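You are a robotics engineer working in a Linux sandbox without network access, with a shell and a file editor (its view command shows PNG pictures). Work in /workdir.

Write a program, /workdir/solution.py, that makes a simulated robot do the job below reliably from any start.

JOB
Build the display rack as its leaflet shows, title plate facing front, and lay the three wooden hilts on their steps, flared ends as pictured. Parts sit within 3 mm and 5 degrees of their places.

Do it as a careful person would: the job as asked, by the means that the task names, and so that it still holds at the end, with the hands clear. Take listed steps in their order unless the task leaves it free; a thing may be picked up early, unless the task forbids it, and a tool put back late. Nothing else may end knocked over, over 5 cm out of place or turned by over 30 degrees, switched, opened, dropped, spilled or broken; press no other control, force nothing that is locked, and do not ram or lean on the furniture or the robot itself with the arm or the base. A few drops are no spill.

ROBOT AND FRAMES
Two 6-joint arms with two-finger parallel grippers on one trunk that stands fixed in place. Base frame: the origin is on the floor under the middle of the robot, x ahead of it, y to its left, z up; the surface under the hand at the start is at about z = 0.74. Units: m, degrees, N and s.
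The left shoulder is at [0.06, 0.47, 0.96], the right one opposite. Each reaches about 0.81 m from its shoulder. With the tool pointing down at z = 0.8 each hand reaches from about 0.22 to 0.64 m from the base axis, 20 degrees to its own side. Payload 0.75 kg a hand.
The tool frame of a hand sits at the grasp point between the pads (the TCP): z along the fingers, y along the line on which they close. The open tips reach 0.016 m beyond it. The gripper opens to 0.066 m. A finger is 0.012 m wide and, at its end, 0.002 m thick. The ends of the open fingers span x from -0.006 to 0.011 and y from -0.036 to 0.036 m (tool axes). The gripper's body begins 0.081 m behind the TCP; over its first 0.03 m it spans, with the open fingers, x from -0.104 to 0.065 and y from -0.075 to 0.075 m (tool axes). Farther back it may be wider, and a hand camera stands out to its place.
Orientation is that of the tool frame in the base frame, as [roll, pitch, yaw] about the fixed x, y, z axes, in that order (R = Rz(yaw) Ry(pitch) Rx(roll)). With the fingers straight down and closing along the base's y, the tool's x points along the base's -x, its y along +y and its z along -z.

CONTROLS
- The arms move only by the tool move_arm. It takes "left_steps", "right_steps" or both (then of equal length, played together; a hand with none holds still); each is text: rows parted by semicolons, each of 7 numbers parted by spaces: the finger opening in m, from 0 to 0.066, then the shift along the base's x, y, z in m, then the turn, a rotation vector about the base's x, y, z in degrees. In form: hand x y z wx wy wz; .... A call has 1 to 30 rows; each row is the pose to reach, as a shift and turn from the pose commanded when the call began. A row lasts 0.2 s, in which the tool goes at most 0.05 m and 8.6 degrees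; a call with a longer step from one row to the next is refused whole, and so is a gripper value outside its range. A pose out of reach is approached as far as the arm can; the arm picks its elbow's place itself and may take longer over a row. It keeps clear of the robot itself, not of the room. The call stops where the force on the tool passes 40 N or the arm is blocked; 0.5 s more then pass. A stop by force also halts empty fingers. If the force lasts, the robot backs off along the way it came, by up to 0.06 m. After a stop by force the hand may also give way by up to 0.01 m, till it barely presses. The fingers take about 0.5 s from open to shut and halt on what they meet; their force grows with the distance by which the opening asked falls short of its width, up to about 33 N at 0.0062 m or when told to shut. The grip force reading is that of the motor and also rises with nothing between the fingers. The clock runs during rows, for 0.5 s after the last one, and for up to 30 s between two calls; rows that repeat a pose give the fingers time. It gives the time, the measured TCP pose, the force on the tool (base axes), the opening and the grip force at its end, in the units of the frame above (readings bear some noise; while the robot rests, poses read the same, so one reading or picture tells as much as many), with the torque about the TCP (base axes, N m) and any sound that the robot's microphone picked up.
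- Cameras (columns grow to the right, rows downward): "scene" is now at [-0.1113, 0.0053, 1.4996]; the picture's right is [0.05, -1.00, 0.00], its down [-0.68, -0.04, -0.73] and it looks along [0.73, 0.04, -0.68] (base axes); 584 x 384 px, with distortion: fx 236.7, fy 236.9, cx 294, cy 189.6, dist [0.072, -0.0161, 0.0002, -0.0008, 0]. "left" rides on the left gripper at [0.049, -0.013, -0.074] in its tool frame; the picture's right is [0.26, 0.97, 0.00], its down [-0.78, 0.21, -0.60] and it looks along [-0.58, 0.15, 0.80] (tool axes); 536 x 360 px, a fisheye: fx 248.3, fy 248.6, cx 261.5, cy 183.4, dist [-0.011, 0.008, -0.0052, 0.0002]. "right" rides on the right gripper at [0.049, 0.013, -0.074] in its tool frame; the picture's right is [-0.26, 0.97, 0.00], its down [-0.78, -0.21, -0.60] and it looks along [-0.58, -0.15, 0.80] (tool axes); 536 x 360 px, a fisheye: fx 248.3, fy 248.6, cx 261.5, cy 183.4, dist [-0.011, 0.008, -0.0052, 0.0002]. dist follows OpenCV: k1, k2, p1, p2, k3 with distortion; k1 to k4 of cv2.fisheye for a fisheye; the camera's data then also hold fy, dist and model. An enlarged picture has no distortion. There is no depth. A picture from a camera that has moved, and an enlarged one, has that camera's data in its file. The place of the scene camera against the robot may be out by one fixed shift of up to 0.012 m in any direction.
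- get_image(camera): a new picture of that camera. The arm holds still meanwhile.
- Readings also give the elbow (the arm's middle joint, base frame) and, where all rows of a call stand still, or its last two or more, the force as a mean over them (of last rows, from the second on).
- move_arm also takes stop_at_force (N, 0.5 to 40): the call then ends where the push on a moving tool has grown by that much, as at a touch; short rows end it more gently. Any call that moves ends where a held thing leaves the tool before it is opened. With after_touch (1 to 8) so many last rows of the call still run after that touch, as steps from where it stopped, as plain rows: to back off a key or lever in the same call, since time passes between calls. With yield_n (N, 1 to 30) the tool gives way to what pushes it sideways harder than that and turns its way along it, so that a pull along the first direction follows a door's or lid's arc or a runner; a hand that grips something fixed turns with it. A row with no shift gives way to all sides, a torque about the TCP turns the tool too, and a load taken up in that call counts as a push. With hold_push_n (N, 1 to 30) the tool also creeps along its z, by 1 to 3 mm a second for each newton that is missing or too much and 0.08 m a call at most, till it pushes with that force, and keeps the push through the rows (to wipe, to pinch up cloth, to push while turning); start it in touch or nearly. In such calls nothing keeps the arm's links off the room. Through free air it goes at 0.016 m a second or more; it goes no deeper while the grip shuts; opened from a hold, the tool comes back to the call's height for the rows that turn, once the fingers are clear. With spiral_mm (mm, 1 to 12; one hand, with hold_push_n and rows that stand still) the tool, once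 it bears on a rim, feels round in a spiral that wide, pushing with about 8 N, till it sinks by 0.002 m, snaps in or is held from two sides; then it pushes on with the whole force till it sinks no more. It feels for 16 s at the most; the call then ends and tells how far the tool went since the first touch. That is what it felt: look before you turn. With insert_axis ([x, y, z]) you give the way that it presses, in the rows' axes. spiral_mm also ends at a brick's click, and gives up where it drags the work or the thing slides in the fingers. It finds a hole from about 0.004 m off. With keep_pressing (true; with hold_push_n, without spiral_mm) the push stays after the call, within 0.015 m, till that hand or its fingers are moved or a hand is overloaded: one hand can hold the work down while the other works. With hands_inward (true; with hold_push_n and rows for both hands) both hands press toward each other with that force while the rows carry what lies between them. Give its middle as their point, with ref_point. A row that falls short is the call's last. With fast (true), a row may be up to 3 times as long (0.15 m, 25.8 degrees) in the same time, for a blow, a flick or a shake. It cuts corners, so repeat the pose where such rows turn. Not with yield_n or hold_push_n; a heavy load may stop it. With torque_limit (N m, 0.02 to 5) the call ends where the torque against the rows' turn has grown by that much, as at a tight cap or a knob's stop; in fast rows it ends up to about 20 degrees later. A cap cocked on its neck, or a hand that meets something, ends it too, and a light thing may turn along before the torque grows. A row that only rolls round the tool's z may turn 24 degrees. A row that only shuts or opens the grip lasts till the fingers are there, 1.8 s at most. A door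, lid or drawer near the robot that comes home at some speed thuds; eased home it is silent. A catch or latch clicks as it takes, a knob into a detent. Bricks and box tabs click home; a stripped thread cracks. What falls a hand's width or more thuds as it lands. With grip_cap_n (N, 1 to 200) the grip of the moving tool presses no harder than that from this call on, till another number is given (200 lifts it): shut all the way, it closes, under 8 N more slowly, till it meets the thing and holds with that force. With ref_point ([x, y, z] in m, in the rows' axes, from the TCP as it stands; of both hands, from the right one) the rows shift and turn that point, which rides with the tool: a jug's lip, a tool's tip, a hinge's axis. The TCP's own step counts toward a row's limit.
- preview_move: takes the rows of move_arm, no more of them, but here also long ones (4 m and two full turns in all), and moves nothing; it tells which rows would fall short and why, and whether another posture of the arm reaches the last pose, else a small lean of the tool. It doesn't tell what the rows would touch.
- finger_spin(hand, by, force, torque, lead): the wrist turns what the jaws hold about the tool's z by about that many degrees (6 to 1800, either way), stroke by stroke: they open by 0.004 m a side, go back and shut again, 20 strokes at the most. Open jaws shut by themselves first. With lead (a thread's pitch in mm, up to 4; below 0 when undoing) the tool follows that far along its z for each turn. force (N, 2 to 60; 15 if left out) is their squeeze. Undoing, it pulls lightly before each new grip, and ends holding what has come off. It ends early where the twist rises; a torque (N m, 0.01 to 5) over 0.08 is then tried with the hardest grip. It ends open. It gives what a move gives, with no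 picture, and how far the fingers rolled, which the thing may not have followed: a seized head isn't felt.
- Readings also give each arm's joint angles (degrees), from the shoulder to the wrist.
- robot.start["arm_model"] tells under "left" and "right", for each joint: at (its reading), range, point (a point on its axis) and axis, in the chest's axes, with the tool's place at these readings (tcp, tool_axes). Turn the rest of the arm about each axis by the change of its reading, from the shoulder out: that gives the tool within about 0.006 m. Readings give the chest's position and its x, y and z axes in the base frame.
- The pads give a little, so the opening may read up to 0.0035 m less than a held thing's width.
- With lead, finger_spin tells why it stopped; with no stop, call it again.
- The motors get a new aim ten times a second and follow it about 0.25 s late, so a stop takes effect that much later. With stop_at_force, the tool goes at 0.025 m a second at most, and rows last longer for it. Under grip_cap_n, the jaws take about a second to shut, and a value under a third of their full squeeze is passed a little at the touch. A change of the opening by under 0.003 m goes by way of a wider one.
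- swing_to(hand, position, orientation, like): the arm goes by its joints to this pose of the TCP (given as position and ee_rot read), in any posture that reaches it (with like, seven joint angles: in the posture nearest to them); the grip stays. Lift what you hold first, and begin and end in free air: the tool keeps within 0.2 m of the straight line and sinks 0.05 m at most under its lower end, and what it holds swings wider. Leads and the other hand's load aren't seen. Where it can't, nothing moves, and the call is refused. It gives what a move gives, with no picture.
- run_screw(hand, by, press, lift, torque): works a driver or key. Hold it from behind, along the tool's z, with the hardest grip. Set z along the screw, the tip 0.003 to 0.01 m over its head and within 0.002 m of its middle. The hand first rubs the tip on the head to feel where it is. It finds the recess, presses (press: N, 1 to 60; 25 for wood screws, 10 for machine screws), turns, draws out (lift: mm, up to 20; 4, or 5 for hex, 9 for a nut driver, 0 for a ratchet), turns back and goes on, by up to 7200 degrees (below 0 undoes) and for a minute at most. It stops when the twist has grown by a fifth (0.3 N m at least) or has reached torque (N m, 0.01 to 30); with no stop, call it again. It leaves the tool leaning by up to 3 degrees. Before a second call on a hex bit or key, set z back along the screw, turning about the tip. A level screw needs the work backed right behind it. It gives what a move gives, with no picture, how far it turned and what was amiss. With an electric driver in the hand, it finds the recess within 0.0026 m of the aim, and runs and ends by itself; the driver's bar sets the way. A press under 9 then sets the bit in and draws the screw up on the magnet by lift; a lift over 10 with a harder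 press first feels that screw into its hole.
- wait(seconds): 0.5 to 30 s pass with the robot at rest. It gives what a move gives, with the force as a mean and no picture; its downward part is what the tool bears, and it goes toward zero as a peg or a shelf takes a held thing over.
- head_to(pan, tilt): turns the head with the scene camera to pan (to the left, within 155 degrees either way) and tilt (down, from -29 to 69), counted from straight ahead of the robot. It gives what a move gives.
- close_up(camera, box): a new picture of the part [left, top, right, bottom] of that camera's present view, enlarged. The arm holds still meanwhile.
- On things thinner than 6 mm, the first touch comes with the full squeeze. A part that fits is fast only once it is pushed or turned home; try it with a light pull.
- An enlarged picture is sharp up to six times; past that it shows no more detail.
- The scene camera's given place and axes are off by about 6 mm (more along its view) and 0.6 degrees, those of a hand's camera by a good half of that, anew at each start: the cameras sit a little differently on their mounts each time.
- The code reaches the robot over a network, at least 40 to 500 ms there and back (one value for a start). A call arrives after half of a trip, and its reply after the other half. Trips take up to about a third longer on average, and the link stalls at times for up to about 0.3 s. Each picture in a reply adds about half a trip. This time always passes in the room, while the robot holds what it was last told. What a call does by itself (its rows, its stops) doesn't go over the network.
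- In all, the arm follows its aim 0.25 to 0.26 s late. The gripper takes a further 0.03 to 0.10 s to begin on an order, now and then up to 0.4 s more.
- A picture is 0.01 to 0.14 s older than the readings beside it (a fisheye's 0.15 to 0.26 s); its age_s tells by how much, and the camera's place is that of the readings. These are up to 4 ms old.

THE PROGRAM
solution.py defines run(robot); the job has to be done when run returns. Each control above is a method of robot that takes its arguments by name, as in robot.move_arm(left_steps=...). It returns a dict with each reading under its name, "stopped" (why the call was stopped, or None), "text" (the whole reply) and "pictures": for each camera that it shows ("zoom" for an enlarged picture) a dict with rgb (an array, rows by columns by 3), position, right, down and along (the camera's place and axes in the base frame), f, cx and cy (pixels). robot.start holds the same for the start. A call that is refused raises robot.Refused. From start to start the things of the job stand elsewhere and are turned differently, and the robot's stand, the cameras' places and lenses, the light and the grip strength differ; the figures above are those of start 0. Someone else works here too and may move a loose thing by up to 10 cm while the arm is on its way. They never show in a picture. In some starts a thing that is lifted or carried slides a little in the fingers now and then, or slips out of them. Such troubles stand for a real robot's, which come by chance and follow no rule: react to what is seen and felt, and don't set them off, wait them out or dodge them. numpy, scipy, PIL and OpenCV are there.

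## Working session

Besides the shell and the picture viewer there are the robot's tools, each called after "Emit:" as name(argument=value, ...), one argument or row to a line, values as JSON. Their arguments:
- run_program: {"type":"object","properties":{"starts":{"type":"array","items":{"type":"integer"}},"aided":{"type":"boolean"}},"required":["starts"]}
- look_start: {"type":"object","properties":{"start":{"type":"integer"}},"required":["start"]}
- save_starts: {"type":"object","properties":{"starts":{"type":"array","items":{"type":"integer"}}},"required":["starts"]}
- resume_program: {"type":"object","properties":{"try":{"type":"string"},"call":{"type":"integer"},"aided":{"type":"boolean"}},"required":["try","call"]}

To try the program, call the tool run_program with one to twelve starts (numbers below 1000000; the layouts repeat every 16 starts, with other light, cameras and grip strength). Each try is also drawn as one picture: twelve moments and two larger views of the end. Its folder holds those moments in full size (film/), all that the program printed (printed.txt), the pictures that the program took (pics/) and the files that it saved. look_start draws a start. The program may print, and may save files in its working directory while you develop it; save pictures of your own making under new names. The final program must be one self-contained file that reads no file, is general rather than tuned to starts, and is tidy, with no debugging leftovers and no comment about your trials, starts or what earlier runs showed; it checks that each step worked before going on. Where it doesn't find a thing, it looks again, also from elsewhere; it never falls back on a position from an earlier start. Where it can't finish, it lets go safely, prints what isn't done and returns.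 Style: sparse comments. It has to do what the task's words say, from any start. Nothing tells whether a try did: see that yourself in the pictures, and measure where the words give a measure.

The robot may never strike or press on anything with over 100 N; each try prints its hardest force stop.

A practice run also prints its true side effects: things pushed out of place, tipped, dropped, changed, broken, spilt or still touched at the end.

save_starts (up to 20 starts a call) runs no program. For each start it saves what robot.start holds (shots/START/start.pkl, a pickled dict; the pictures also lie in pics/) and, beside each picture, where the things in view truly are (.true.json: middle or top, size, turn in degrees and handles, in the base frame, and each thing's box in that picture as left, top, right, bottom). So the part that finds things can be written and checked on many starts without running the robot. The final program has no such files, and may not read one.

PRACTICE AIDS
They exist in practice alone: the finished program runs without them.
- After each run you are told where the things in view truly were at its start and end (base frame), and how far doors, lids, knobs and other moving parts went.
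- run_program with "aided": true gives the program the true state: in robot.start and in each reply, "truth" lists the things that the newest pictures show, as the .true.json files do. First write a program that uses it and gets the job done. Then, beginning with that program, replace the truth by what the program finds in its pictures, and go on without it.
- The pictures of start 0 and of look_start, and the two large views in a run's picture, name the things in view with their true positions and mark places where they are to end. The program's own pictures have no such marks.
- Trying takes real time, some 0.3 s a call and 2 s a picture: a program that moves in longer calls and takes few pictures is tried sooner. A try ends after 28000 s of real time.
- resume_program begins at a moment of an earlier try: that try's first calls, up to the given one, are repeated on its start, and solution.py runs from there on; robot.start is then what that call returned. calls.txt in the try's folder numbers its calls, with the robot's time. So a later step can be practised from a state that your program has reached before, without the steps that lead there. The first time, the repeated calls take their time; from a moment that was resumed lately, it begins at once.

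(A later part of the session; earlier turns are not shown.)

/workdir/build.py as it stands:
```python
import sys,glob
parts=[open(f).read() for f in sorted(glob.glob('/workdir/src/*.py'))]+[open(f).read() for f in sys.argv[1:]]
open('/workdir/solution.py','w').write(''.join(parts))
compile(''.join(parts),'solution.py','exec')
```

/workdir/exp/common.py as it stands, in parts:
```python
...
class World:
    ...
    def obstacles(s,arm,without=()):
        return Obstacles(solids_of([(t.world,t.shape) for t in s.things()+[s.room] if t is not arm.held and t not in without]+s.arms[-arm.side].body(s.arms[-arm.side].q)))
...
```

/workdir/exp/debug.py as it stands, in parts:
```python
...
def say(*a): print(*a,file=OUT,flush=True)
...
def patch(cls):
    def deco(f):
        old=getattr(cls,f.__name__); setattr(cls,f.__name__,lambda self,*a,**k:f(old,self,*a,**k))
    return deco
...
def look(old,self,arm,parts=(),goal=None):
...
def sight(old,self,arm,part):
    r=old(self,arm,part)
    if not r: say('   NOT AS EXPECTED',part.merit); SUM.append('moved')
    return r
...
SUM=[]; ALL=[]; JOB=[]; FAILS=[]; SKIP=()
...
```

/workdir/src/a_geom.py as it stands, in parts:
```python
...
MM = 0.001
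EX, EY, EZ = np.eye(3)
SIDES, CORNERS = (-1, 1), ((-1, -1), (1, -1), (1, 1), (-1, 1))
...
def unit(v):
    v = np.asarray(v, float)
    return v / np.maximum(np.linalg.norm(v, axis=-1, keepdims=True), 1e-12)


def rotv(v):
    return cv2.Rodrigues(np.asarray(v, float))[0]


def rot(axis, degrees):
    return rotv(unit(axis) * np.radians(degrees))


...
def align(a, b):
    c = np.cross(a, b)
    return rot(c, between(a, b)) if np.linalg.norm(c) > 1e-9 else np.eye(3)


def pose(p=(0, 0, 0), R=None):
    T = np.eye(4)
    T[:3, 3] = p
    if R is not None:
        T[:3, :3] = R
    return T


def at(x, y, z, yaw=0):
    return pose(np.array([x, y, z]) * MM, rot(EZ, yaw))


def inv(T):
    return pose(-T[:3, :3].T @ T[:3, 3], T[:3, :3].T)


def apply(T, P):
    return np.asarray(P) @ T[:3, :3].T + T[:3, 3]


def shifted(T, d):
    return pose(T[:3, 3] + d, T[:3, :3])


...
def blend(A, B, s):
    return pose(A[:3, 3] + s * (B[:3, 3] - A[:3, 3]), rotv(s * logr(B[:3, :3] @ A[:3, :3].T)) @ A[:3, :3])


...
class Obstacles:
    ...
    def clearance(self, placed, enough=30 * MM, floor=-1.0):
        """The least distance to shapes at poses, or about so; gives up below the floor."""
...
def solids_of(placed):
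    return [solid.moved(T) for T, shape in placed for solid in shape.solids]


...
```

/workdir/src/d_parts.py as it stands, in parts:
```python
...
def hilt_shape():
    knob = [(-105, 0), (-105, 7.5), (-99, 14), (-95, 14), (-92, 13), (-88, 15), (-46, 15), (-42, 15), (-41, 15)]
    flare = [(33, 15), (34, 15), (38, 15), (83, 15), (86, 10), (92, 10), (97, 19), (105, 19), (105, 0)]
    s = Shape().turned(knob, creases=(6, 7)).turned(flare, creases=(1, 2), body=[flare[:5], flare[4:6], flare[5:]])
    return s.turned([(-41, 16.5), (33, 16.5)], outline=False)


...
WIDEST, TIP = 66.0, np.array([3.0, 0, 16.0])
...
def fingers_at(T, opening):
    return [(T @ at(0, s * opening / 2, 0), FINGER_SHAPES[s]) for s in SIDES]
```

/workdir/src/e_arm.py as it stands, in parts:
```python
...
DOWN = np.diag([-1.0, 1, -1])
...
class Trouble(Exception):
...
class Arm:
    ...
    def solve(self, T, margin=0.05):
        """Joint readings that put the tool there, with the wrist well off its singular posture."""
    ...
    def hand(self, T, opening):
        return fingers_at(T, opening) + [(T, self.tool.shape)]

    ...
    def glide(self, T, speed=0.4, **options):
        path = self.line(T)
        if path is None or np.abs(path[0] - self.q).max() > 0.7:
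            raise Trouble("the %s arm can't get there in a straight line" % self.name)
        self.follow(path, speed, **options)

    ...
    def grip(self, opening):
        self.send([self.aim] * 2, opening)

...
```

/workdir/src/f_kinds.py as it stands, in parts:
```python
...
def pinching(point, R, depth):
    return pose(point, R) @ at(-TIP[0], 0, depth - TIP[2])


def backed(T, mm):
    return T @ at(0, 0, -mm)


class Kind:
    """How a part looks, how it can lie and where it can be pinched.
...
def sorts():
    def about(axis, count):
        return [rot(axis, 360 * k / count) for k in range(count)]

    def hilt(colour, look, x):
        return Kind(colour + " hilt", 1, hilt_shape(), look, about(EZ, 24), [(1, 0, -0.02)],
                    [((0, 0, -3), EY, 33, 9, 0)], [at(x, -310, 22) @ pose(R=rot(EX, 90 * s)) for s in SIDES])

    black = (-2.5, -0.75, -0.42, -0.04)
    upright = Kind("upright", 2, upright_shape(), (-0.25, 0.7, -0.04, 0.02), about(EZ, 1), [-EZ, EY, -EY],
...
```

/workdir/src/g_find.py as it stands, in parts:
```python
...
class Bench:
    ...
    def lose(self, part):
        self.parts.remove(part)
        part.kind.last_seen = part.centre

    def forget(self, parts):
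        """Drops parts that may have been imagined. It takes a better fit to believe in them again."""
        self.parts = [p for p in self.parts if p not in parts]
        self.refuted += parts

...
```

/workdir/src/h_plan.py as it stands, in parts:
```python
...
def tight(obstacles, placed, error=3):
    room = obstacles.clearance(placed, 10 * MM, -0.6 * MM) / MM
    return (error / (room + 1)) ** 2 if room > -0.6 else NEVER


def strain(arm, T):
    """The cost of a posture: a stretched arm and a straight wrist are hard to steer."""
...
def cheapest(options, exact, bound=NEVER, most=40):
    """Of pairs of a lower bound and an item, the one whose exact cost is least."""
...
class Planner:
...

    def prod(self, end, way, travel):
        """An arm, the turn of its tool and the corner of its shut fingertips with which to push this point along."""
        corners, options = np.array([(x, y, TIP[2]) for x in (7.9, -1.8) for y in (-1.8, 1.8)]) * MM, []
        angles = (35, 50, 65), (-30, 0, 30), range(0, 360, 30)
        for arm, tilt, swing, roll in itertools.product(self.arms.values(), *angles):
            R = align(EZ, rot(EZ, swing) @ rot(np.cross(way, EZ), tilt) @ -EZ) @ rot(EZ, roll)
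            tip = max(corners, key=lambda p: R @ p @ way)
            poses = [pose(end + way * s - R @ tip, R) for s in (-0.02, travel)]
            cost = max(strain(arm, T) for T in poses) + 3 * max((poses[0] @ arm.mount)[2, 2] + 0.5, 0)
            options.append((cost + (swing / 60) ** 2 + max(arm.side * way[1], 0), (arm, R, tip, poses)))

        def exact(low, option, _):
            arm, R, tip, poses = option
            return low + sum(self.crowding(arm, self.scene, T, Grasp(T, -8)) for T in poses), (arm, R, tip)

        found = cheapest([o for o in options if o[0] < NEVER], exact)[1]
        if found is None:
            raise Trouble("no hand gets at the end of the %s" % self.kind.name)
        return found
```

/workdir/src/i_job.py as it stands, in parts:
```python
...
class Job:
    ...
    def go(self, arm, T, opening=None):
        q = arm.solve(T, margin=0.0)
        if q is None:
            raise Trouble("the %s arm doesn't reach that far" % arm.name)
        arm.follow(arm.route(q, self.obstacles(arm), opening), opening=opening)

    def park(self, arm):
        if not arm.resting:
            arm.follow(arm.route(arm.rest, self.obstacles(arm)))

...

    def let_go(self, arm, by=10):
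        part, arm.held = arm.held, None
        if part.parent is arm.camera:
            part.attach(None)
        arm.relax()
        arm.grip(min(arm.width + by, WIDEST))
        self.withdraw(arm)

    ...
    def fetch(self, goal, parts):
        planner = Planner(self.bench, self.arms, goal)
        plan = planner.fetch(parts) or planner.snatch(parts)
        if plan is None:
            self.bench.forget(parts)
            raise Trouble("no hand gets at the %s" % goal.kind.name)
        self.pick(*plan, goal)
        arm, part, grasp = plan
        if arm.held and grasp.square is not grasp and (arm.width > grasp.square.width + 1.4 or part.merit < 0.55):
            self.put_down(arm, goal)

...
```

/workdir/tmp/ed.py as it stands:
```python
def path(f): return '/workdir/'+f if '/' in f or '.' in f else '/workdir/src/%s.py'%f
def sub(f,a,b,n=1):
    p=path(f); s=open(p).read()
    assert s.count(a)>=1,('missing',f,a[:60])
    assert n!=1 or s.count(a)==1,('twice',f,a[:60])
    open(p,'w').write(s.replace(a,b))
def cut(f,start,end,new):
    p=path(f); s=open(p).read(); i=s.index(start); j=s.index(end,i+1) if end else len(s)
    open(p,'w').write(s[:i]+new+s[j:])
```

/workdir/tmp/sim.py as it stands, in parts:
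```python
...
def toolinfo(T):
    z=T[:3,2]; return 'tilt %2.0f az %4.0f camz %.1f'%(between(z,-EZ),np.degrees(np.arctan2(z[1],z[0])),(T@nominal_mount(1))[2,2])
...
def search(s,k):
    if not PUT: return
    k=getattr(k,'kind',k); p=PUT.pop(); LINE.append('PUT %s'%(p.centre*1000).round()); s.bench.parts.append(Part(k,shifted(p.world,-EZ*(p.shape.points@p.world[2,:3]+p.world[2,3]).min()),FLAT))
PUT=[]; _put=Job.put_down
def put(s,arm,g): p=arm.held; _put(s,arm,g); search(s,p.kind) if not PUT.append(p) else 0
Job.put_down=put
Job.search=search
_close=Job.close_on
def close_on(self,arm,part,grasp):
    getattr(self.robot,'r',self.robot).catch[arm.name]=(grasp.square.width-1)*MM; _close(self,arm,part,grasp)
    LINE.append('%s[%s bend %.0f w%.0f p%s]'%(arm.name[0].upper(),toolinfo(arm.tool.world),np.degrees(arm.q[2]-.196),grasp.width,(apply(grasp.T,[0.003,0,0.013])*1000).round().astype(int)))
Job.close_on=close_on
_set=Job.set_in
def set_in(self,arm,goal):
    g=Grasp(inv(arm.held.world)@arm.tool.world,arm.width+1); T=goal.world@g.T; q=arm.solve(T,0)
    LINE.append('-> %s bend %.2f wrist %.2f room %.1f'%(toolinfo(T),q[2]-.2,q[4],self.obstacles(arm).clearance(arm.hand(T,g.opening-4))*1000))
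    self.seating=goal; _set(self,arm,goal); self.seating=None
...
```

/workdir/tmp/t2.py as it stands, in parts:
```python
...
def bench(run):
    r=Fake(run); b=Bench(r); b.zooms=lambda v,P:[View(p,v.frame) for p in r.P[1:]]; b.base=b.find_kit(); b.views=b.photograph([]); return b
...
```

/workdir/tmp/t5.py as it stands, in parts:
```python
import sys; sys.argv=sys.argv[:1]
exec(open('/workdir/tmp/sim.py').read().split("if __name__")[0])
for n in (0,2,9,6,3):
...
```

```bash
cd /workdir && cat src/e_arm.py
```

```text
# ---------------------------------------------------------------- one arm, calibrated by what its camera sees

FRICTION = np.radians([0.29, 0.28, 0.44, 0.12, 0.08, 0.22])
LOAD_FRICTION = np.radians([0, 0.073, 0, 0, 0, 0])
SAG = np.radians([0, 0.17, 0.2, 1.5, 0.8, 0])
WANDER, EMPTY = spread(0.6, 0.12), 0.9
DOWN = np.diag([-1.0, 1, -1])
FOREARM_SHAPE = Shape().block((-45, 45), (-35, 35), (-20, 310))
UPPER_ARM_SHAPE = Shape().block((-35, 85), (-40, 40), (0, 330))
HAND_POINTS = np.vstack([PALM_SHAPES[1].points, PALM_SHAPES[-1].points, FINGER_SHAPES[1].points + 0.02 * EY,
                         FINGER_SHAPES[-1].points - 0.02 * EY, [(0.04 * i, 0.04 * j, -HAND) for i, j in CORNERS]])


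class Trouble(Exception):
    pass


class Arm:
    """Poses are in the kit's frame. The error state holds base, joint, local and mount offsets."""

    def __init__(self, robot, side, arms):
        self.robot, self.side, self.name, self.arms = robot, side, "left" if side > 0 else "right", arms
        arms[side] = self
        start = robot.start
        self.chain = Chain(start["arm_model"][self.name], start["chest position"])
        self.base, self.mount = np.eye(4), nominal_mount(side)
        self.told = [offset(self.mount, inv(read_pose(start, self.name)) @ camera_pose(start["pictures"][self.name]))]
        self.mount_quality = 0.4
        self.error = np.zeros(24)
        self.doubt = np.diag(np.r_[spread(9, 0.7), np.radians(np.full(6, 1.6)), WANDER, spread(0.5, 0.3)] ** 2)
        self.camera = Frame()
        self.tool = Frame(inv(self.mount), self.camera, PALM_SHAPES[side])
        self.fingers = [Frame(None, self.tool, FINGER_SHAPES[s], grow=0.8 * MM) for s in SIDES]
        self.held, self.q, self.opening, self.astray = None, None, WIDEST, True
        self.bias, self.way = np.zeros(6), np.zeros(6)
        self.rest = self.solve(pose([0.2, 0.62 * side, 1.08], DOWN))
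        self.read(start)
        self.whole = View(start["pictures"][self.name], self.camera)
        self.calibrate(self.whole)
        self.anchor()

    # -- model

    def calibrate(self, view):
        """Finds the camera's place on the hand from the empty fingers."""
        fingers = [Frame(f.T, self.tool, f.shape) for f in self.fingers]
        self.tool.T = inv(nominal_mount(self.side))
        self.tool.expect(carried(spread(3, 0.4), self.tool.T))
        quality = Fit([view], fingers, fingers, [self.tool]).search().refine().quality()[0]
        if quality > self.mount_quality:
            self.mount, self.mount_quality = inv(self.tool.T), quality
        self.tool.T = inv(nudge(self.mount, self.error[18:]))
        self.place(self.q)

    def camera_at(self, q, error=None):
        e = self.error if error is None else error
        pivot = pose(self.chain.shoulder)
        base = self.base @ nudge(pivot, e[:6]) @ inv(pivot)
        return nudge(nudge(base @ self.chain.fk(q + e[6:12]), e[12:18]) @ self.mount, e[18:])

    def tool_at(self, q):
        return self.camera_at(q) @ self.tool.T

    def tool_for(self, X):
        """The tool's pose that puts the held part at X."""
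        return X @ inv(self.held.T) @ self.tool.T

    def expect_held(self, sigma, T):
        """A prior for the held part about the point between the fingertips."""
        return self.held.expect(carried(sigma, inv(self.tool.T @ pose(TIP * MM)) @ T), T)

    def solve(self, T, margin=0.05):
        """Joint readings that put the tool there, with the wrist well off its singular posture."""
        e, pivot = self.error, pose(self.chain.shoulder)
        base = self.base @ nudge(pivot, e[:6]) @ inv(pivot)
        for q in self.chain.solutions(inv(base) @ T @ inv(nudge(np.eye(4), e[12:18])), margin):
            if q[4] > 0.1 + 2 * margin and q[2] > 0.3 + 2 * margin:
                return q - e[6:12] if self.room(q - e[6:12]) > 0.4 * margin else None
        return None

    def room(self, q):
        """How much nearer to its own trunk the robot would let the hand come."""
        x, y, z = apply(self.chain.fk(q), HAND_POINTS).T / MM
        r = np.hypot(x - 60, np.abs(y) - 470)
        beside, above = np.array([x - 171, x - 140, r - 101, r - 29]), z - np.array([[816], [875], [872], [991]])
        return (np.maximum(beside, above).min() - 26) * MM

    def overlook(self, point):
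        """Turns the rest pose so that the camera sees this point between the fingers."""
        place = apply(self.base, [0.21, 0.6 * self.side, 1.17])
        along = unit(point - place)
        right = unit(np.cross(EZ, along))
        q = self.solve(pose(place, rot(right, 12) @ np.c_[right, np.cross(along, right), along]) @ self.tool.T)
        self.rest = self.rest if q is None else q

    @property
    def resting(self):
        return np.abs(self.q - self.rest).max() < 0.1

    def sensitivity(self):
        T = self.camera_at(self.q)
        return np.array([offset(T, self.camera_at(self.q, self.error + d)) for d in np.eye(24) * 1e-5]).T / 1e-5

    def place(self, q):
        if self.q is not None:
            keep = np.ones(24)
            keep[12:18] = np.exp(-np.linalg.norm(q - self.q) / 0.5)
            self.error, self.doubt = self.error * keep, self.doubt * np.outer(keep, keep)
            self.doubt[12:18, 12:18] += np.diag((1 - keep[12:18] ** 2) * WANDER ** 2)
        self.q, self.camera.T = q, self.camera_at(q)

    def predict(self):
        self.J = self.sensitivity()
        self.expected = self.J @ self.doubt @ self.J.T + np.diag(spread(0.15, 0.04) ** 2)
        return self.camera.expect(self.expected, self.camera_at(self.q))

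    def learn(self):
        gain = self.doubt @ self.J.T @ np.linalg.inv(self.expected)
        self.error = self.error + gain @ offset(self.camera.mean, self.camera.T)
        self.doubt = self.doubt - gain @ (self.expected - self.camera.cov) @ gain.T
        self.tool.T = inv(nudge(self.mount, self.error[18:]))

    def hand(self, T, opening):
        return fingers_at(T, opening) + [(T, self.tool.shape)]

    def limbs(self, q):
        upper = self.base[:3, :3] @ rz(self.chain.way * q[0]) @ ry(q[1])
        shoulder = apply(self.base, self.chain.shoulder)
        return [(pose(shoulder + upper @ UPPER_ARM, upper @ ry(q[2])), FOREARM_SHAPE),
                (pose(shoulder, upper), UPPER_ARM_SHAPE)]

    def body(self, q, opening=None):
        T = self.tool_at(q)
        load = [(T @ inv(self.tool.world) @ self.held.world, self.held.shape)] if self.held else []
        return self.hand(T, self.width if opening is None else opening) + load + self.limbs(q)

    # -- controls

    def read(self, reply):
        self.width = reply[self.name + "_grip_width"] / MM
        for s, finger in zip(SIDES, self.fingers):
            finger.T = at(0, s * self.width / 2, 0)
        self.place(self.chain.from_reading(reply[self.name + "_joint angles"], read_pose(reply, self.name)))

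    def picture(self, focus=None):
        """A new view, enlarged round the focus if there is one. Its data tell where the joints have come to rest."""
        if focus is None:
            picture = self.robot.get_image(camera=self.name)["pictures"][self.name]
        else:
            picture = self.robot.close_up(camera=self.name, box=self.whole.box(focus))["pictures"]["zoom"]
        read, nominal = self.chain.fk(self.q), nominal_mount(self.side)
        self.told.append(offset(nominal, inv(read) @ camera_pose(picture)))
        T = camera_pose(picture) @ inv(nudge(nominal, np.median(self.told, axis=0)))
        self.place(self.q + np.linalg.lstsq(self.chain.jacobian(self.q), offset(read, T), rcond=1e-3)[0])
        return View(picture, self.camera)

    def call(self, control, **arguments):
        try:
            reply = control(**arguments)
        except self.robot.Refused as refusal:
            self.astray = True
            raise Trouble("the %s arm refuses: %s" % (self.name, refusal))
        for arm in self.arms.values():
            arm.read(reply)
        return reply

    def anchor(self):
        """Makes the commanded pose a known one, where the arm is."""
        self.way = np.zeros(6)
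        for lift in (0, 0.005, 0.015, 0.03):
            q = self.q + self.lead(self.q, self.way) - [0, lift, 0, 0, 0, 0]
            self.aim = np.clip(q, self.chain.low + 0.002, self.chain.high - 0.002)
            T = self.chain.fk(self.aim)
            turn = Rotation.from_matrix(T[:3, :3]).as_euler("xyz", degrees=True)
            with contextlib.suppress(Trouble):
                self.call(self.robot.swing_to, hand=self.name, position=T[:3, 3].tolist(), orientation=turn.tolist(),
                          like=np.degrees(np.insert(self.aim, 2, 0)).tolist())
                self.astray = False
                return
        self.aim = self.q

    def send(self, aims, opening=None, **options):
        """Plays commanded joint angles as rows."""
        self.opening = self.opening if opening is None else opening
        for k in range(0, len(aims), 30):
            start, rows, batch = self.chain.fk(self.aim), [], aims[k:k + 30]
            for T in map(self.chain.fk, batch):
                row = np.r_[self.opening * MM, T[:3, 3] - start[:3, 3], np.degrees(logr(T[:3, :3] @ start[:3, :3].T))]
                rows.append(" ".join("%.6f" % v for v in row))
            reply = self.call(self.robot.move_arm, **{self.name + "_steps": ";".join(rows)}, **options)
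            self.aim = batch[-1]
            if reply["stopped"] or "out of reach" in reply["text"]:
                self.anchor()
                raise Trouble("the %s arm was stopped: %s" % (self.name, reply["stopped"] or "out of reach"))
            if self.held and self.width < EMPTY:
                raise Trouble("the %s slipped out" % self.held.name)

    def play(self, q):
        """The middle and the half width of the band in which a command leaves the joints standing."""
        T, axes, points = self.chain.links(q)
        weights = [(2, 7.8, blend(pose(points[1]), pose(points[2]), 0.75)[:3, 3]),
                   (3, 7.2, 0.38 * points[2] + 0.62 * points[3]), (6, 7.4, points[3] + 0.095 * T[:3, 2])]
        load = sum(w * (np.arange(6) < n) * np.cross(axes, p - points)[:, 2] for n, w, p in weights)
        return self.bias + SAG * load, FRICTION + LOAD_FRICTION * np.abs(load)

    def lead(self, q, way):
        """How far the command must lie from joints that last went that way."""
        middle, band = self.play(q)
        return middle + way * band

    def take_stock(self, since, learn=0.0):
        """Notes where in their play the joints stand."""
        middle, band = self.play(self.q)
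        pull = self.aim - self.q - middle
        driven = np.trunc(self.way) * (self.q - since) > np.radians(0.1)
        self.bias = np.clip(self.bias + learn * driven * (pull - self.way * band), -0.012, 0.012)
        self.way = np.where(driven, self.way, np.clip(pull / band, -1, 1))

    def follow(self, path, speed=1.0, rest=0, touching=False, **options):
        """Goes through joint readings, leading each joint by its friction and sag."""
        if self.astray:
            self.anchor()
        path = np.vstack([self.q, path])
        fine = np.vstack([np.linspace(a, b, 2 + int(np.abs(b - a).max() / 0.03))[1:] for a, b in zip(path, path[1:])])
        fine = np.vstack([self.q, fine])
        poses = [self.chain.fk(q) for q in fine]
        cost = [max(d / 0.036, a / 6.5) + 1e-6 for d, a in map(gap, poses, poses[1:])]
        cost = np.r_[0, np.cumsum(cost)] / speed
        s = np.linspace(0, 1, 2 + int(1.25 * cost[-1]))[1:]
        s = cost[-1] * (s - 0.4 * np.sin(2 * np.pi * s) / (2 * np.pi))
        farthest, since, aims = self.q, self.q, []
        for q in np.array([np.interp(s, cost, column) for column in fine.T]).T:
            farthest = np.where(np.trunc(self.way) * (q - farthest) > 0, q, farthest)
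            turns = np.abs(q - farthest) > np.radians(0.04)
            self.way = np.where(turns, np.sign(q - farthest), self.way)
            since, farthest = np.where(turns, farthest, since), np.where(turns, q, farthest)
            aims.append(q + self.lead(q, self.way))
        self.send(self.shorten(aims) + aims[-1:] * rest, **options)
        self.take_stock(since, 0 if touching else 0.3)

    def shorten(self, aims):
        rows = [self.aim]
        for aim in aims:
            d, a = gap(self.chain.fk(rows[-1]), self.chain.fk(aim))
            rows.extend(np.linspace(rows[-1], aim, 2 + int(max(d / 0.046, a / 8)))[1:])
        return rows[1:]

    def line(self, T, start=None):
        """Joint readings along a straight way of the tool, or None."""
        A = self.tool_at(self.q) if start is None else start
        d, a = gap(A, T)
        shares = np.linspace(0, 1, 2 + int(max(d / 0.012, a / 5)))[1:]
        path = [self.solve(blend(A, T, s), margin=0.0) for s in shares]
        if any(q is None for q in path) or np.abs(np.diff(path, axis=0)).max(initial=0) > 0.7:
            return None
        return path

    def glide(self, T, speed=0.4, **options):
        path = self.line(T)
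        if path is None or np.abs(path[0] - self.q).max() > 0.7:
            raise Trouble("the %s arm can't get there in a straight line" % self.name)
        self.follow(path, speed, **options)

    def motion(self, q, point):
        """How a point that rides with the tool shifts and turns by the joints."""
        T, axes, points = self.chain.links(q + self.error[6:12])
        R = self.base[:3, :3]
        local = apply(inv(self.tool_at(q)), point)
        return np.vstack([R @ np.cross(axes, apply(T, local) - points).T, R @ axes.T])

    def inch(self, point, targets, way):
        """Takes a point that rides with the tool through places nearby and returns where it is due.

        The command only shifts, since any turn of it makes the tool waver, and the joints' play is allowed for.
        """
        rng, aims, T = np.random.default_rng(0), [], self.chain.fk(self.aim)
        motion, band = self.motion(self.q, point)[:3], self.play(self.q)[1]
        rates = np.linalg.inv(self.chain.jacobian(self.aim))[:, :3] @ T[:3, :3].T
        for target in targets:
            plain = best = (target - point) @ self.base[:3, :3]
            for width in (1.5, 0.6, 0.2, 0.05):
                shifts = np.vstack([best, rng.normal(best, width * MM, (300, 3))])
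                pull = self.way * band + shifts @ rates.T
                due = point + (pull - np.clip(pull, -band, band)) @ motion.T
                miss = (due - target) @ (np.eye(3) - 0.7 * np.outer(way, way))
                k = np.argmin((miss ** 2).sum(1) + 0.01 * ((shifts - plain) ** 2).sum(1))
                best = shifts[k]
            T, point, self.way = shifted(T, best), due[k], np.clip(pull[k] / band, -1, 1)
            aims.append(min(self.chain.solutions(T, -0.05), key=lambda q: np.abs(q - self.aim).sum()))
        since = self.q
        self.send(aims)
        self.take_stock(since)
        return point

    def stir(self, point, due, way, moves):
        """Goes through small moves round the place where a blocked point is due, and back to the last command.

        The joints give alike, so the command leads each by its share of the load. Else the point would drift aside.
        """
        load, depth = way @ self.motion(self.q, point)[:3], way @ (due - point)
        T, push = shifted(self.tool_at(self.q), due - point - depth * way), depth * load / (load @ load)
        sense, last, aims = self.way, self.q, []
        for q in (self.solve(move @ T, margin=0.0) for move in moves):
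            if q is not None:
                sense = np.where(np.abs(q - last) > np.radians(0.02), np.sign(q - last), sense)
                aims, last = aims + [q + push + self.lead(q, sense)] * 2, q
        self.send(aims + [self.aim])

    def grip(self, opening):
        self.send([self.aim] * 2, opening)

    def relax(self):
        """Takes the push off what the tool bears on."""
        self.way = np.zeros(6)
        self.send(self.shorten([self.q + self.lead(self.q, self.way)]))

    def route(self, goal, obstacles, opening=None, margin=22 * MM):
        """Waypoints to the goal that keep clear: straight out of tight places, and over the top if need be."""
        def clearance(q):
            return obstacles.clearance(self.body(q, opening), min(self.room(q) + 4 * MM, 80 * MM), -6 * MM)

        def free(a, b):
            sweep, s = max(np.abs(b - a) @ [0.7, 0.7, 0.5, 0.25, 0.25, 0.12], 1e-6), 0.0
            while s < 1:
                room = clearance(a + s * (b - a))
                if room < need:
                    return False
                s += (room - need + 15 * MM) / sweep
            return True

        def exits(q):
            T, near = self.tool_at(q), clearance(q)
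            inward = unit((apply(self.base, self.chain.shoulder) - T[:3, 3]) * [1, 1, 0])
            found = [([q], near)]
            for length, way in itertools.product((0.04, 0.09, 0.16, 0.24), (EZ, -T[:3, 2], unit(EZ + inward))):
                path = self.line(shifted(T, length * way), T)
                if path is not None and np.abs(path[-1] - q).max() < 1.2:
                    rooms = [clearance(p) for p in path[::2] + path[-1:]]
                    if min(rooms) > min(near, margin) - 2.5 * MM:
                        found.append(([q] + path, rooms[-1]))
            return found

        starts, ends = exits(self.q), exits(goal)
        rng = np.random.default_rng(0)
        for need in (margin, margin / 2, margin / 5):
            pairs = list(itertools.product(*([path for path, room in ways if room > need] for ways in (starts, ends))))
            for a, b in sorted(pairs, key=lambda p: len(p[0]) + len(p[1]))[:40]:
                if free(a[-1], b[-1]):
                    return a[1:] + b[::-1]
            for _ in range(60 if pairs else 0):
                a, b = pairs[rng.integers(len(pairs))]
                via = (a[-1] + b[-1]) / 2 + rng.normal([0, -0.5, 0, 0, 0, 0], 0.35)
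                via = np.clip(via, np.maximum(self.chain.low + 0.1, [-9, -9, 0.5, -9, 0.3, -9]), self.chain.high - 0.1)
                if clearance(via) > need and free(a[-1], via) and free(via, b[-1]):
                    return a[1:] + [via] + b[::-1]
        raise Trouble("the %s arm finds no clear way" % self.name)
```

```bash
cd /workdir && rm -rf tmp/src_before_l && cp -r src tmp/src_before_l && cat > tmp/e.py <<'E'
from ed import *
sub('h_plan','''    def prod(self, end, way, travel):''','''    def rake(self, parts):
        """An arm, a part and the poses between which shut fingers that reach behind it draw it nearer, or None."""
        options, angles = [], (range(16, 60, 3), (-15, 0, 15), (0, 165, 180, 195))
        for part, arm in itertools.product(parts, self.arms.values()):
            P, shoulder = apply(part.world, part.shape.points), apply(arm.base, arm.chain.shoulder)
            place = 0.35 * part.centre + 0.65 * P[np.linalg.norm(P - shoulder, axis=1).argmin()]
            place[2], out = P[:, 2].min() + 8 * MM, unit((place - shoulder) * [1, 1, 0])
            own = Obstacles(solids_of([(part.world, part.shape)]))
            for tilt, swing, roll in itertools.product(*angles):
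                A, B = (align(EX, out) @ rot(EZ, swing) @ rot(EY, up - tilt) @ DOWN @ rot(EZ, roll) for up in (0, 14))
                behind = (place + mm * MM * out for mm in itertools.count(6, 3))
                spot = next(p for p in behind if own.clearance(fingers_at(pinching(p, A, 0), 0), MM, 0) > 0)
                ends = pinching(spot, A, 0), pinching(spot - 65 * MM * out, B, 0)
                options.append((sum(strain(arm, T) for T in ends) + (tilt / 20) ** 2, (arm, part, ends)))

        def exact(low, option, _):
            arm, part, ends = option
            hands = [piece for s in np.linspace(0, 1, 6) for piece in arm.hand(blend(*ends, s), 0)]
            return low + 3 * tight(self.bench.obstacles([part]), hands), option

        return cheapest(options, exact, most=200)[1]

    def prod(self, end, way, travel):''')
sub('i_job','''        if plan is None:
            self.bench.forget(parts)
            raise Trouble("no hand gets at the %s" % goal.kind.name)
        self.pick''','''        if plan is None:
            plan = planner.rake(parts)
            if plan is None:
                self.bench.forget(parts)
                raise Trouble("no hand gets at the %s" % goal.kind.name)
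            return self.rake(*plan)
        self.pick''')
sub('i_job','''    def let_go(self, arm, by=10):''','''    def rake(self, arm, part, ends):
        """Draws a part nearer that no grasp gets at, to be found anew."""
        centre = part.centre
        self.park(self.arms[-arm.side])
        self.go(arm, shifted(backed(ends[0], 40), 30 * MM * EZ), 30)
        if self.sight(arm, part):
            first, last = (shifted(T, (part.centre - centre) * [1, 1, 0]) for T in ends)
            arm.glide(shifted(first, 20 * MM * EZ), opening=0)
            self.look(arm)
            for T in first, last, shifted(last, 50 * MM * EZ):
                arm.glide(T, 0.15, touching=True)
            arm.grip(30)
            self.bench.lose(part)

    def let_go(self, arm, by=10):''')
sub('f_kinds','''        return Kind(colour + " hilt", 1, hilt_shape(), look, about(EZ, 24), [(1, 0, -0.02)],
                    [((0, 0, -3), EY, 33, 9, 0)], [at(x, -310, 22) @ pose(R=rot(EX, 90 * s)) for s in SIDES])
''','''        return Kind(colour + " hilt", 1, hilt_shape(), look, about(EZ, 24), [(1, 0, -0.02)],
                    [((0, 0, -3), EY, 33, 9, 0), ((0, 0, 23), EY, 33, 7, 4), ((0, 0, -29), EY, 33, 7, 4)],
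                    [at(x, -310, 22) @ pose(R=rot(EX, 90 * s)) for s in SIDES])
''')
E
./py tmp/e.py && cat py && cat mk.py && cat exp/debug.py && grep -n "def clearance" -A28 src/a_geom.py
```

```text
#!/bin/sh
cd /workdir; OMP_NUM_THREADS=1 OPENBLAS_NUM_THREADS=1 PYTHONPATH=/workdir:$PYTHONPATH exec python3 "$@"
"""./py mk.py [stop=NAME] [resume=RUN:CALL] [extra files]: debug build"""
import sys,glob,pickle,base64,zlib
s=''.join(open(f).read() for f in sorted(glob.glob('/workdir/src/*.py')))+open('/workdir/exp/debug.py').read()
for a in sys.argv[1:]:
    if a.startswith('stop='): s+='\nSTOP_AFTER=%r\n'%a[5:]
    elif a.startswith('skip='): s+='\nSKIP=%r\n'%a[5:].split(',')
    elif a.startswith('maxt='): s+='\nMAXT=%s\n'%a[5:]
    elif a.startswith('resume='):
        R=[]
        for x in a[7:].split(','):
            run,call=x.split(':'); S=pickle.load(open('/workdir/runs/%s/states.pkl'%run,'rb')); t=[float(l.split()[1]) for l in open('/workdir/runs/%s/calls.txt'%run) if l.split()[0]==call][0]
            R.append(dict(start=S['start'],state=S[int(call)],call=int(call),time=t))
        s+='\nimport base64,zlib\nRESUME=pickle.loads(zlib.decompress(base64.b64decode(%r)))\n'%base64.b64encode(zlib.compress(pickle.dumps(R)))
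    else: s+=open(a).read()
compile(s,'solution.py','exec'); open('/workdir/solution.py','w').write(s)


import pickle, time, traceback
np.set_printoptions(precision=2,suppress=True,linewidth=220)
RESUME=None; STOP_AFTER=None; MAXT=99; NT=[]
class Skip(BaseException): pass
def stop_now(): NT.clear(); raise Skip
LOG=[]; STATES={}; OUT=open('trace.txt','w')
def say(*a): print(*a,file=OUT,flush=True)
class Wrap:
    def __init__(s,r,n=0): s.r=r; s.start=r.start; s.Refused=r.Refused; s.n=n; s.t=0; s.pic=0
    def __getattr__(s,n):
        def f(**k):
            o=getattr(s.r,n)(**k); s.n+=1; s.t=o.get('time',s.t); s.last=o
            LOG.append((s.n,n,k,{a:b for a,b in o.items() if a not in('pictures','text')}))
            snd=[l for l in o['text'].split('\n') if 'sound' in l.lower() or 'hear' in l.lower()]
            if snd: say('   SOUND',s.n,snd)
            return o
        return f
def overlay(view,marks,gain=1.3):
    im=np.ascontiguousarray((255*(view.rgb/255.)**(1/gain)).astype(np.uint8)[...,::-1])
    for m in marks:
        uv=view.project(apply(m.thing.world,m.P)); sup=getattr(m,'support',np.zeros(len(m)))
        for p,s in zip(uv,sup): cv2.circle(im,(int(p[0]*16),int(p[1]*16)),11,(0,255,0) if s>0.4 else (0,0,255),-1,cv2.LINE_AA,4)
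    return im
def mmdeg(d): return np.r_[d[:3]*1000,np.degrees(d[3:])].round(1)
def diff(A,B): return np.r_[(B-A)[:3,3]*1000,np.degrees(logr(B[:3,:3]@A[:3,:3].T))]
def toolinfo(T): z=T[:3,2]; return 'tilt %2.0f az %4.0f camz %.1f'%(between(z,-EZ),np.degrees(np.arctan2(z[1],z[0])),(T@nominal_mount(1))[2,2])
def patch(cls):
    def deco(f):
        old=getattr(cls,f.__name__); setattr(cls,f.__name__,lambda self,*a,**k:f(old,self,*a,**k))
    return deco
@patch(Job)
def look(old,self,arm,parts=(),goal=None):
    hosts=goal.hosts if goal else []
    t=time.process_time(); rel=[p.T for p in parts]; hb=[h.world for h in hosts]; c0=arm.camera.T
    fit=old(self,arm,parts,goal); n=self.robot.n; V=fit.views
    Q=lambda *a:' '.join('%.2f/%d'%fit.quality(*a,view=v) for v in V)
    s='  look %d %s q%s cam %s'%(n,arm.name[0],Q(),mmdeg(offset(c0,arm.camera.T))[:3])
    for p,T in zip(parts,rel): C=pose(p.kind.centre); s+=' | %s m%.2f %s %s'%(p.name,p.merit,Q(p),mmdeg(offset(T@C,p.T@C)))
    for h,T in zip(hosts,hb): s+=' | host %.2f/%d %s roll %.1f'%(*fit.quality(h),(h.T[:3,3]*1000).round(1),np.degrees(logr(h.T[:3,:3]))[0])
    if getattr(self,'watch',None): s+=' SHORT %.2f'%(self.watch[0].short(self.watch[1])*1000)
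    say(s); cv2.imwrite('o_%04d.jpg'%n,np.hstack([np.pad(overlay(v,[m for m in fit.marks if m.view is v]),((0,max(w.size[1] for w in V)-v.size[1]),(0,0),(0,0))) for v in V]),[1,88])
    return fit
@patch(Job)
def close_on(old,self,arm,part,grasp):
    T=part.world@grasp.T; say(' close_on',self.robot.n,arm.name,part.name,toolinfo(T),'at',(apply(grasp.T,[0.003,0,0.013])*1000).round(),'w',grasp.width,'centre',(part.centre*1000).round(1))
    try: old(self,arm,part,grasp)
    finally: say('   closed',self.robot.n,'width %.1f'%arm.width,'off',diff(T,arm.tool.world))
@patch(Job)
def set_in(old,self,arm,goal):
    T=arm.tool_for(goal.world); q=arm.solve(T,0); self.goal=goal; self.pushes=0; self.tries=0
    say(' set_in',self.robot.n,goal.name,arm.name,toolinfo(T),None if q is None else np.degrees(q).round()); part=arm.held
    old(self,arm,goal); say('   result',diff(goal.world,part.world),'merit %.2f'%part.merit)
    SUM.append('%d/%d'%(self.pushes,self.tries))
@patch(Arm)
def inch(old,self,point,targets,way):
    if self.held is None:
        loc=apply(inv(self.tool.world),point); due=old(self,point,targets,way); say('   prod inch',JOB[0].robot.n,'want %.2f got %s'%((targets[-1]-point)@way*1000,((apply(self.tool.world,loc)-point)*1000).round(2))); return due
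    j=JOB[0]; g=j.goal; loc=apply(inv(self.held.world),point); due=old(self,point,targets,way); N=lambda p:g.error(shifted(g.world,p-apply(g.world,g.nose)))
    isnose=np.linalg.norm(loc-g.nose)<0.012
    e=g.error(self.held.world) if isnose else N(apply(self.held.world,loc)); ew=N(targets[-1]); ed=N(due); h=ew[0]-g.depth
    j.pushes+=len(targets)>2; j.tries+=abs(h-4.5)<0.3
    say('   %s %d h %.1f->%.1f aim %s plan %s err %s rot %s F %s'%('slide' if not isnose else 'PUSH' if h<0 else 'inch',j.robot.n,h,e[0]-g.depth,ew[1].round(1),(ed[1]-ew[1]).round(1),(e[1]-ew[1]).round(1),diff(g.world,self.held.world)[3:].round(1),np.round(j.robot.last[self.name+'_contact_force'])))
    return due
@patch(Arm)
def stir(old,self,*a):
    j=JOB[0]; g=j.goal; old(self,*a); e=g.error(self.held.world); SUM.append('s')
    say('   STIR %d h %.1f err %s F %s'%(j.robot.n,e[0]-g.depth,e[1].round(1),np.round(j.robot.last[self.name+'_contact_force'])))
@patch(Job)
def press_home(old,self,arm,goal):
    r=old(self,arm,goal); say('   home',self.robot.n,r,diff(goal.world,arm.held.world),'w %.1f'%arm.width); return r
@patch(Job)
def look_at_held(old,self,arm,goal=None):
    p=arm.held; T=p.T; old(self,arm,goal); C=pose(p.kind.centre); d=mmdeg(offset(T@C,p.T@C))
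    if np.abs(d).max()>1.5: say('    shifted in hand m%.2f'%p.merit,d)
@patch(Job)
def slide_home(old,self,arm,goal):
    r=old(self,arm,goal); say('   home',self.robot.n,r,diff(goal.world,arm.held.world),'w %.1f'%arm.width); return r
@patch(Job)
def push_home(old,self,goal,part):
    say(' nudge',self.robot.n,'short %.1f'%(goal.short(part)*1000)); SUM.append('N'); self.watch=(goal,part)
    try: old(self,goal,part)
    finally: self.watch=None
    say('   result',diff(goal.world,part.world))
@patch(Planner)
def prod(old,self,*a):
    r=old(self,*a); say('   prod',r[0].name,toolinfo(pose(R=r[1]))); return r
@patch(Planner)
def snatch(old,self,*a):
    r=old(self,*a); SUM.append('SNATCH'); say(' snatch',r and (r[0].name,r[2].width,toolinfo(r[1].world@r[2].T))); return r
@patch(Job)
def hand_over(old,self,giver,X,grasp): say(' hand_over',self.robot.n,(X[:3,3]*1000).round(),toolinfo(giver.tool_for(X))); SUM.append('H'); old(self,giver,X,grasp)
@patch(Job)
def inspect(old,self,goal,part): say(' inspect',self.robot.n,goal.name); old(self,goal,part); say('   result',diff(goal.world,part.world),'merit %.2f'%part.merit)
@patch(Job)
def put_down(old,self,*a): say(' put_down',self.robot.n); SUM.append('PUT'); old(self,*a)
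@patch(Job)
def search(old,self,kind): say(' search',self.robot.n,kind.name); SUM.append('SEARCH'); old(self,kind)
@patch(Job)
def sight(old,self,arm,part):
    r=old(self,arm,part)
    if not r: say('   NOT AS EXPECTED',part.merit); SUM.append('moved')
    return r
@patch(Trouble)
def __init__(old,self,*a):
    old(self,*a)
    if JOB: say(' TROUBLE',JOB[0].robot.n,a[0][:100],[round(x.width,1) for x in JOB[0].arms.values()]); SUM.append('T'); NT.append(1)
@patch(Job)
def recover(old,self,*a): (len(NT)>MAXT) and stop_now(); old(self,*a)
@patch(Bench)
def hunt(old,self,*a,**k):
    n=len(self.parts); t=time.process_time(); old(self,*a,**k)
    say('  hunt %.1fs'%(time.process_time()-t),[(p.name,round(float(p.merit),2),(p.centre*1000).round().astype(int).tolist(),round(between(p.world[:3,2],EZ))) for p in self.parts[n:]])
ARM=('rest','astray','base','mount','error','doubt','told','bias','way','aim','q','opening','width','mount_quality')
def snapshot(j):
    b=j.bench; fr=[None,b.plinth,j.arms[1].camera,j.arms[-1].camera]+b.parts
    return dict(parts=[(p.name,p.T,fr.index(p.parent),p.placed,getattr(p,'play',None)) for p in b.parts],plinth=b.plinth.T,head=(b.head.T,b.head.cov),
        whole=dict(f=b.whole.f[0],fy=b.whole.f[1],cx=b.whole.c[0],cy=b.whole.c[1],model=b.whole.model,dist=b.whole.k,shape=b.whole.rgb.shape),
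        arms={s:({k:copy.deepcopy(getattr(a,k)) for k in ARM},a.tool.T,fr.index(a.held)) for s,a in j.arms.items()},goals=[fr.index(g.part) if g.part in fr else 0 for g in j.goals])
def restore(j,st):
    b=j.bench; K={k.name:k for k in b.kinds}; b.parts=[Part(K[p[0]],p[1],FLAT) for p in st['parts']]; fr=[None,b.plinth,j.arms[1].camera,j.arms[-1].camera]+b.parts
    for p,d in zip(b.parts,st['parts']): p.parent,p.placed,p.play,p.merit=fr[d[2]],d[3],d[4],0.8
    b.plinth.T=st['plinth']; b.head=Frame(st['head'][0]); b.head.cov=st['head'][1]; b.whole=View(dict(st['whole'],rgb=np.zeros(st['whole']['shape'],np.uint8)),b.head)
    for s,(d,T,h) in st['arms'].items():
        a=j.arms[s]; a.__dict__.update(d); a.tool.T=T; a.held=fr[h]; a.place(a.q)
        for sd,f in zip(SIDES,a.fingers): f.T=at(0,sd*a.width/2,0)
    for g,i in zip(j.goals,st['goals']):
        g.part=fr[i]
        if g.part: g.part.play=g.play
@patch(Job)
def advance(old,self,goal):
    STATES[self.robot.n]=dict(snapshot(self),time=self.robot.t); pickle.dump(STATES,open('states.pkl','wb')); say('-- state',self.robot.n,goal.name,'t=%.0f'%self.robot.t); old(self,goal)
class Done(BaseException): pass
@patch(Job)
def achieve(old,self,goal):
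    if goal.part: return
    if goal.host.part is None or any(u.part is None for u in goal.uprights) or goal.name in SKIP: return
    SUM.clear(); NT.clear(); say('=====',goal.name,self.robot.n)
    try: old(self,goal)
    except (Skip,Trouble):
        SUM.append('FAILED'); FAILS.append(1)
        try: self.recover(goal,True)
        except (Skip,Trouble): raise Done
        raise Done
    finally: ALL.append('%s: %s'%(goal.name.replace(' saddle of step ','').replace('right','R').replace('left','L'),' '.join(SUM)))
    if STOP_AFTER and goal.name==STOP_AFTER: raise Done
SUM=[]; ALL=[]; JOB=[]; FAILS=[]; SKIP=()
@patch(Job)
def __init__(old,self,robot):
    if RESUME:
        keep=Arm.anchor,Arm.calibrate; Arm.anchor=lambda s:None; Arm.calibrate=lambda s,v:None; robot.start=RESUME['start']
    old(self,robot); JOB.append(self)
    if RESUME: Arm.anchor,Arm.calibrate=keep; restore(self,RESUME['state']); self.get_bearings=lambda:None
_run=run
def run(robot):
    global RESUME
    if RESUME: RESUME=min(RESUME,key=lambda r:abs(r['time']-robot.start['time']))
    robot=Wrap(robot,RESUME['call'] if RESUME else 0); t=time.time(); robot.t=robot.start['time']
    st=dict(robot.start); st['pictures']={k:dict(p,rgb=np.zeros((8,8,3),np.uint8)) for k,p in st.get('pictures',{}).items()}; STATES['start']=RESUME['start'] if RESUME else st
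    try: _run(robot)
    except Done: pass
    except Exception: say(traceback.format_exc()); print(traceback.format_exc()[-900:])
    finally:
        pickle.dump(LOG,open('log.pkl','wb')); print(' | '.join(ALL)); print('calls',robot.n,'sim %.0f real %.0f cpu %.0f'%(robot.t,time.time()-t,time.process_time()))
        if JOB: pickle.dump([(p.name,p.centre,p.world) for p in JOB[0].bench.parts],open('end.pkl','wb'))
280:    def clearance(self, placed, enough=30 * MM, floor=-1.0):
281-        """The least distance to shapes at poses, or about so; gives up below the floor."""
282-        for T, shape in placed:
283-            for solid in shape.solids:
284-                rough = np.maximum.reduceat(self.n @ apply(T, solid.centre) + self.d, self.first) - solid.radius
285-                near = np.flatnonzero(rough < enough)
286-                mine = solid.moved(T) if len(near) else None
287-                for i in near[np.argsort(rough[near])]:
288-                    other = self.solids[i]
289-                    if mine.distance(other.centre) - other.radius < enough:
290-                        enough = min(enough, other.distance(mine.skin).min(), mine.distance(other.skin).min())
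291-                        if enough < floor:
292-                            return enough
293-        return enough
294-
295-
296-def solids_of(placed):
297-    return [solid.moved(T) for T, shape in placed for solid in shape.solids]
298-
299-
300-def carried(sigma, X):
301-    """The covariance of a pose at X in a frame whose own pose has that spread."""
302-    A = np.kron(np.eye(2), X[:3, :3].T)
303-    A[:3, 3:] = X[:3, :3].T @ np.cross(np.eye(3), X[:3, 3]).T
304-    return A @ np.diag(np.square(sigma)) @ A.T
```

```bash
cd /workdir && cat > tmp/e.py <<'E'
from ed import *
sub('tmp/sim.py','''Job.put_down=put
''','''Job.put_down=put
_rake=Job.rake
def rake(s,arm,part,ends):
    LINE.append('RAKE %s %s bend %s room %.1f'%(toolinfo(ends[0]),(apply(ends[0],TIP*MM)*1000).round(),[round(np.degrees(arm.solve(T,0)[2]-.196)) for T in ends],1000*s.bench.obstacles([part]).clearance([p for k in np.linspace(0,1,6) for p in arm.hand(blend(*ends,k),0)])))
    _rake(s,arm,part,ends); a,b=(apply(T,TIP*MM) for T in ends); u=unit((b-a)*[1,1,0]); loc=apply(inv(part.world),a+0.025*u)
    for _ in range(60):
        r=(apply(part.world,loc)-part.centre)*[1,1,0]; c=part.kind.radius*0.5; n=np.cross(EZ,r); f=np.linalg.solve(np.eye(3)+np.outer(n,n)/c**2,u*MM)
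        part.T=pose(part.centre+f,rotv(EZ*(n@f)/c**2))@pose(-part.centre)@part.T
    PUT.append(part); search(s,part.kind)
Job.rake=rake
''')
sub('exp/debug.py','''@patch(Job)
def hand_over(''','''@patch(Job)
def rake(old,self,arm,part,ends):
    say(' rake',self.robot.n,arm.name,toolinfo(ends[0]),(part.centre*1000).round()); SUM.append('RAKE'); old(self,arm,part,ends)
@patch(Job)
def hand_over(''')
E
./py tmp/e.py && ./py build.py && (time timeout 500 ./py tmp/sim.py 9) 2>&1 | cut -c1-600; grep -l "snatch" runs/*/trace.txt; grep -A9 " snatch" runs/02*/trace.txt | cut -c1-220 | head -60
```

```text
== layout 9
right upright     4.0s  79 L[tilt 45 az    0 camz -0.2 bend 51 w19 p[43  0 69]] R[tilt 18 az   50 camz -0.9 bend 73 w19 p[-49   0  14]] -> tilt 45 az   -0 camz -1.0 bend 1.15 wrist 0.61 room 8.8
left upright      1.2s  43 L[tilt 60 az    0 camz 0.1 bend 67 w19 p[-14   0  24]] -> tilt 60 az   -0 camz 0.1 bend 0.66 wrist 0.78 room 14.3
rail: no hand gets at the rail
Traceback (most recent call last):
  File "/workdir/tmp/sim.py", line 111, in <module>
    try: j.achieve(g)
         ~~~~~~~~~^^^
  File "i_job.py", line 567, in achieve
  File "h_plan.py", line 155, in stage
IndexError: list index out of range

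real	0m12.898s
user	0m12.206s
sys	0m0.110s
runs/029_start61/trace.txt
runs/030_start52/trace.txt
runs/030_start56/trace.txt
runs/030_start59/trace.txt
runs/030_start61/trace.txt
runs/029_start61/trace.txt: snatch None
runs/029_start61/trace.txt- TROUBLE 114 no hand gets at the upright [32.9, 65.8]
runs/029_start61/trace.txt- search 114 left upright
runs/029_start61/trace.txt-  hunt 17.7s []
runs/029_start61/trace.txt-  hunt 145.3s []
runs/029_start61/trace.txt-  look 124 l q0.71/421 cam [-0.1 -0.3  0.3]
runs/029_start61/trace.txt-  hunt 11.4s []
runs/029_start61/trace.txt-  look 128 r q0.74/695 cam [ 1.3  0.  -0.2]
runs/029_start61/trace.txt-  hunt 18.1s []
runs/029_start61/trace.txt-  look 132 l q0.64/789 cam [ 0.9 -1.5 -0.5]
--
runs/029_start61/trace.txt: snatch None
runs/029_start61/trace.txt- TROUBLE 216 no hand gets at the upright [65.8, 65.8]
```

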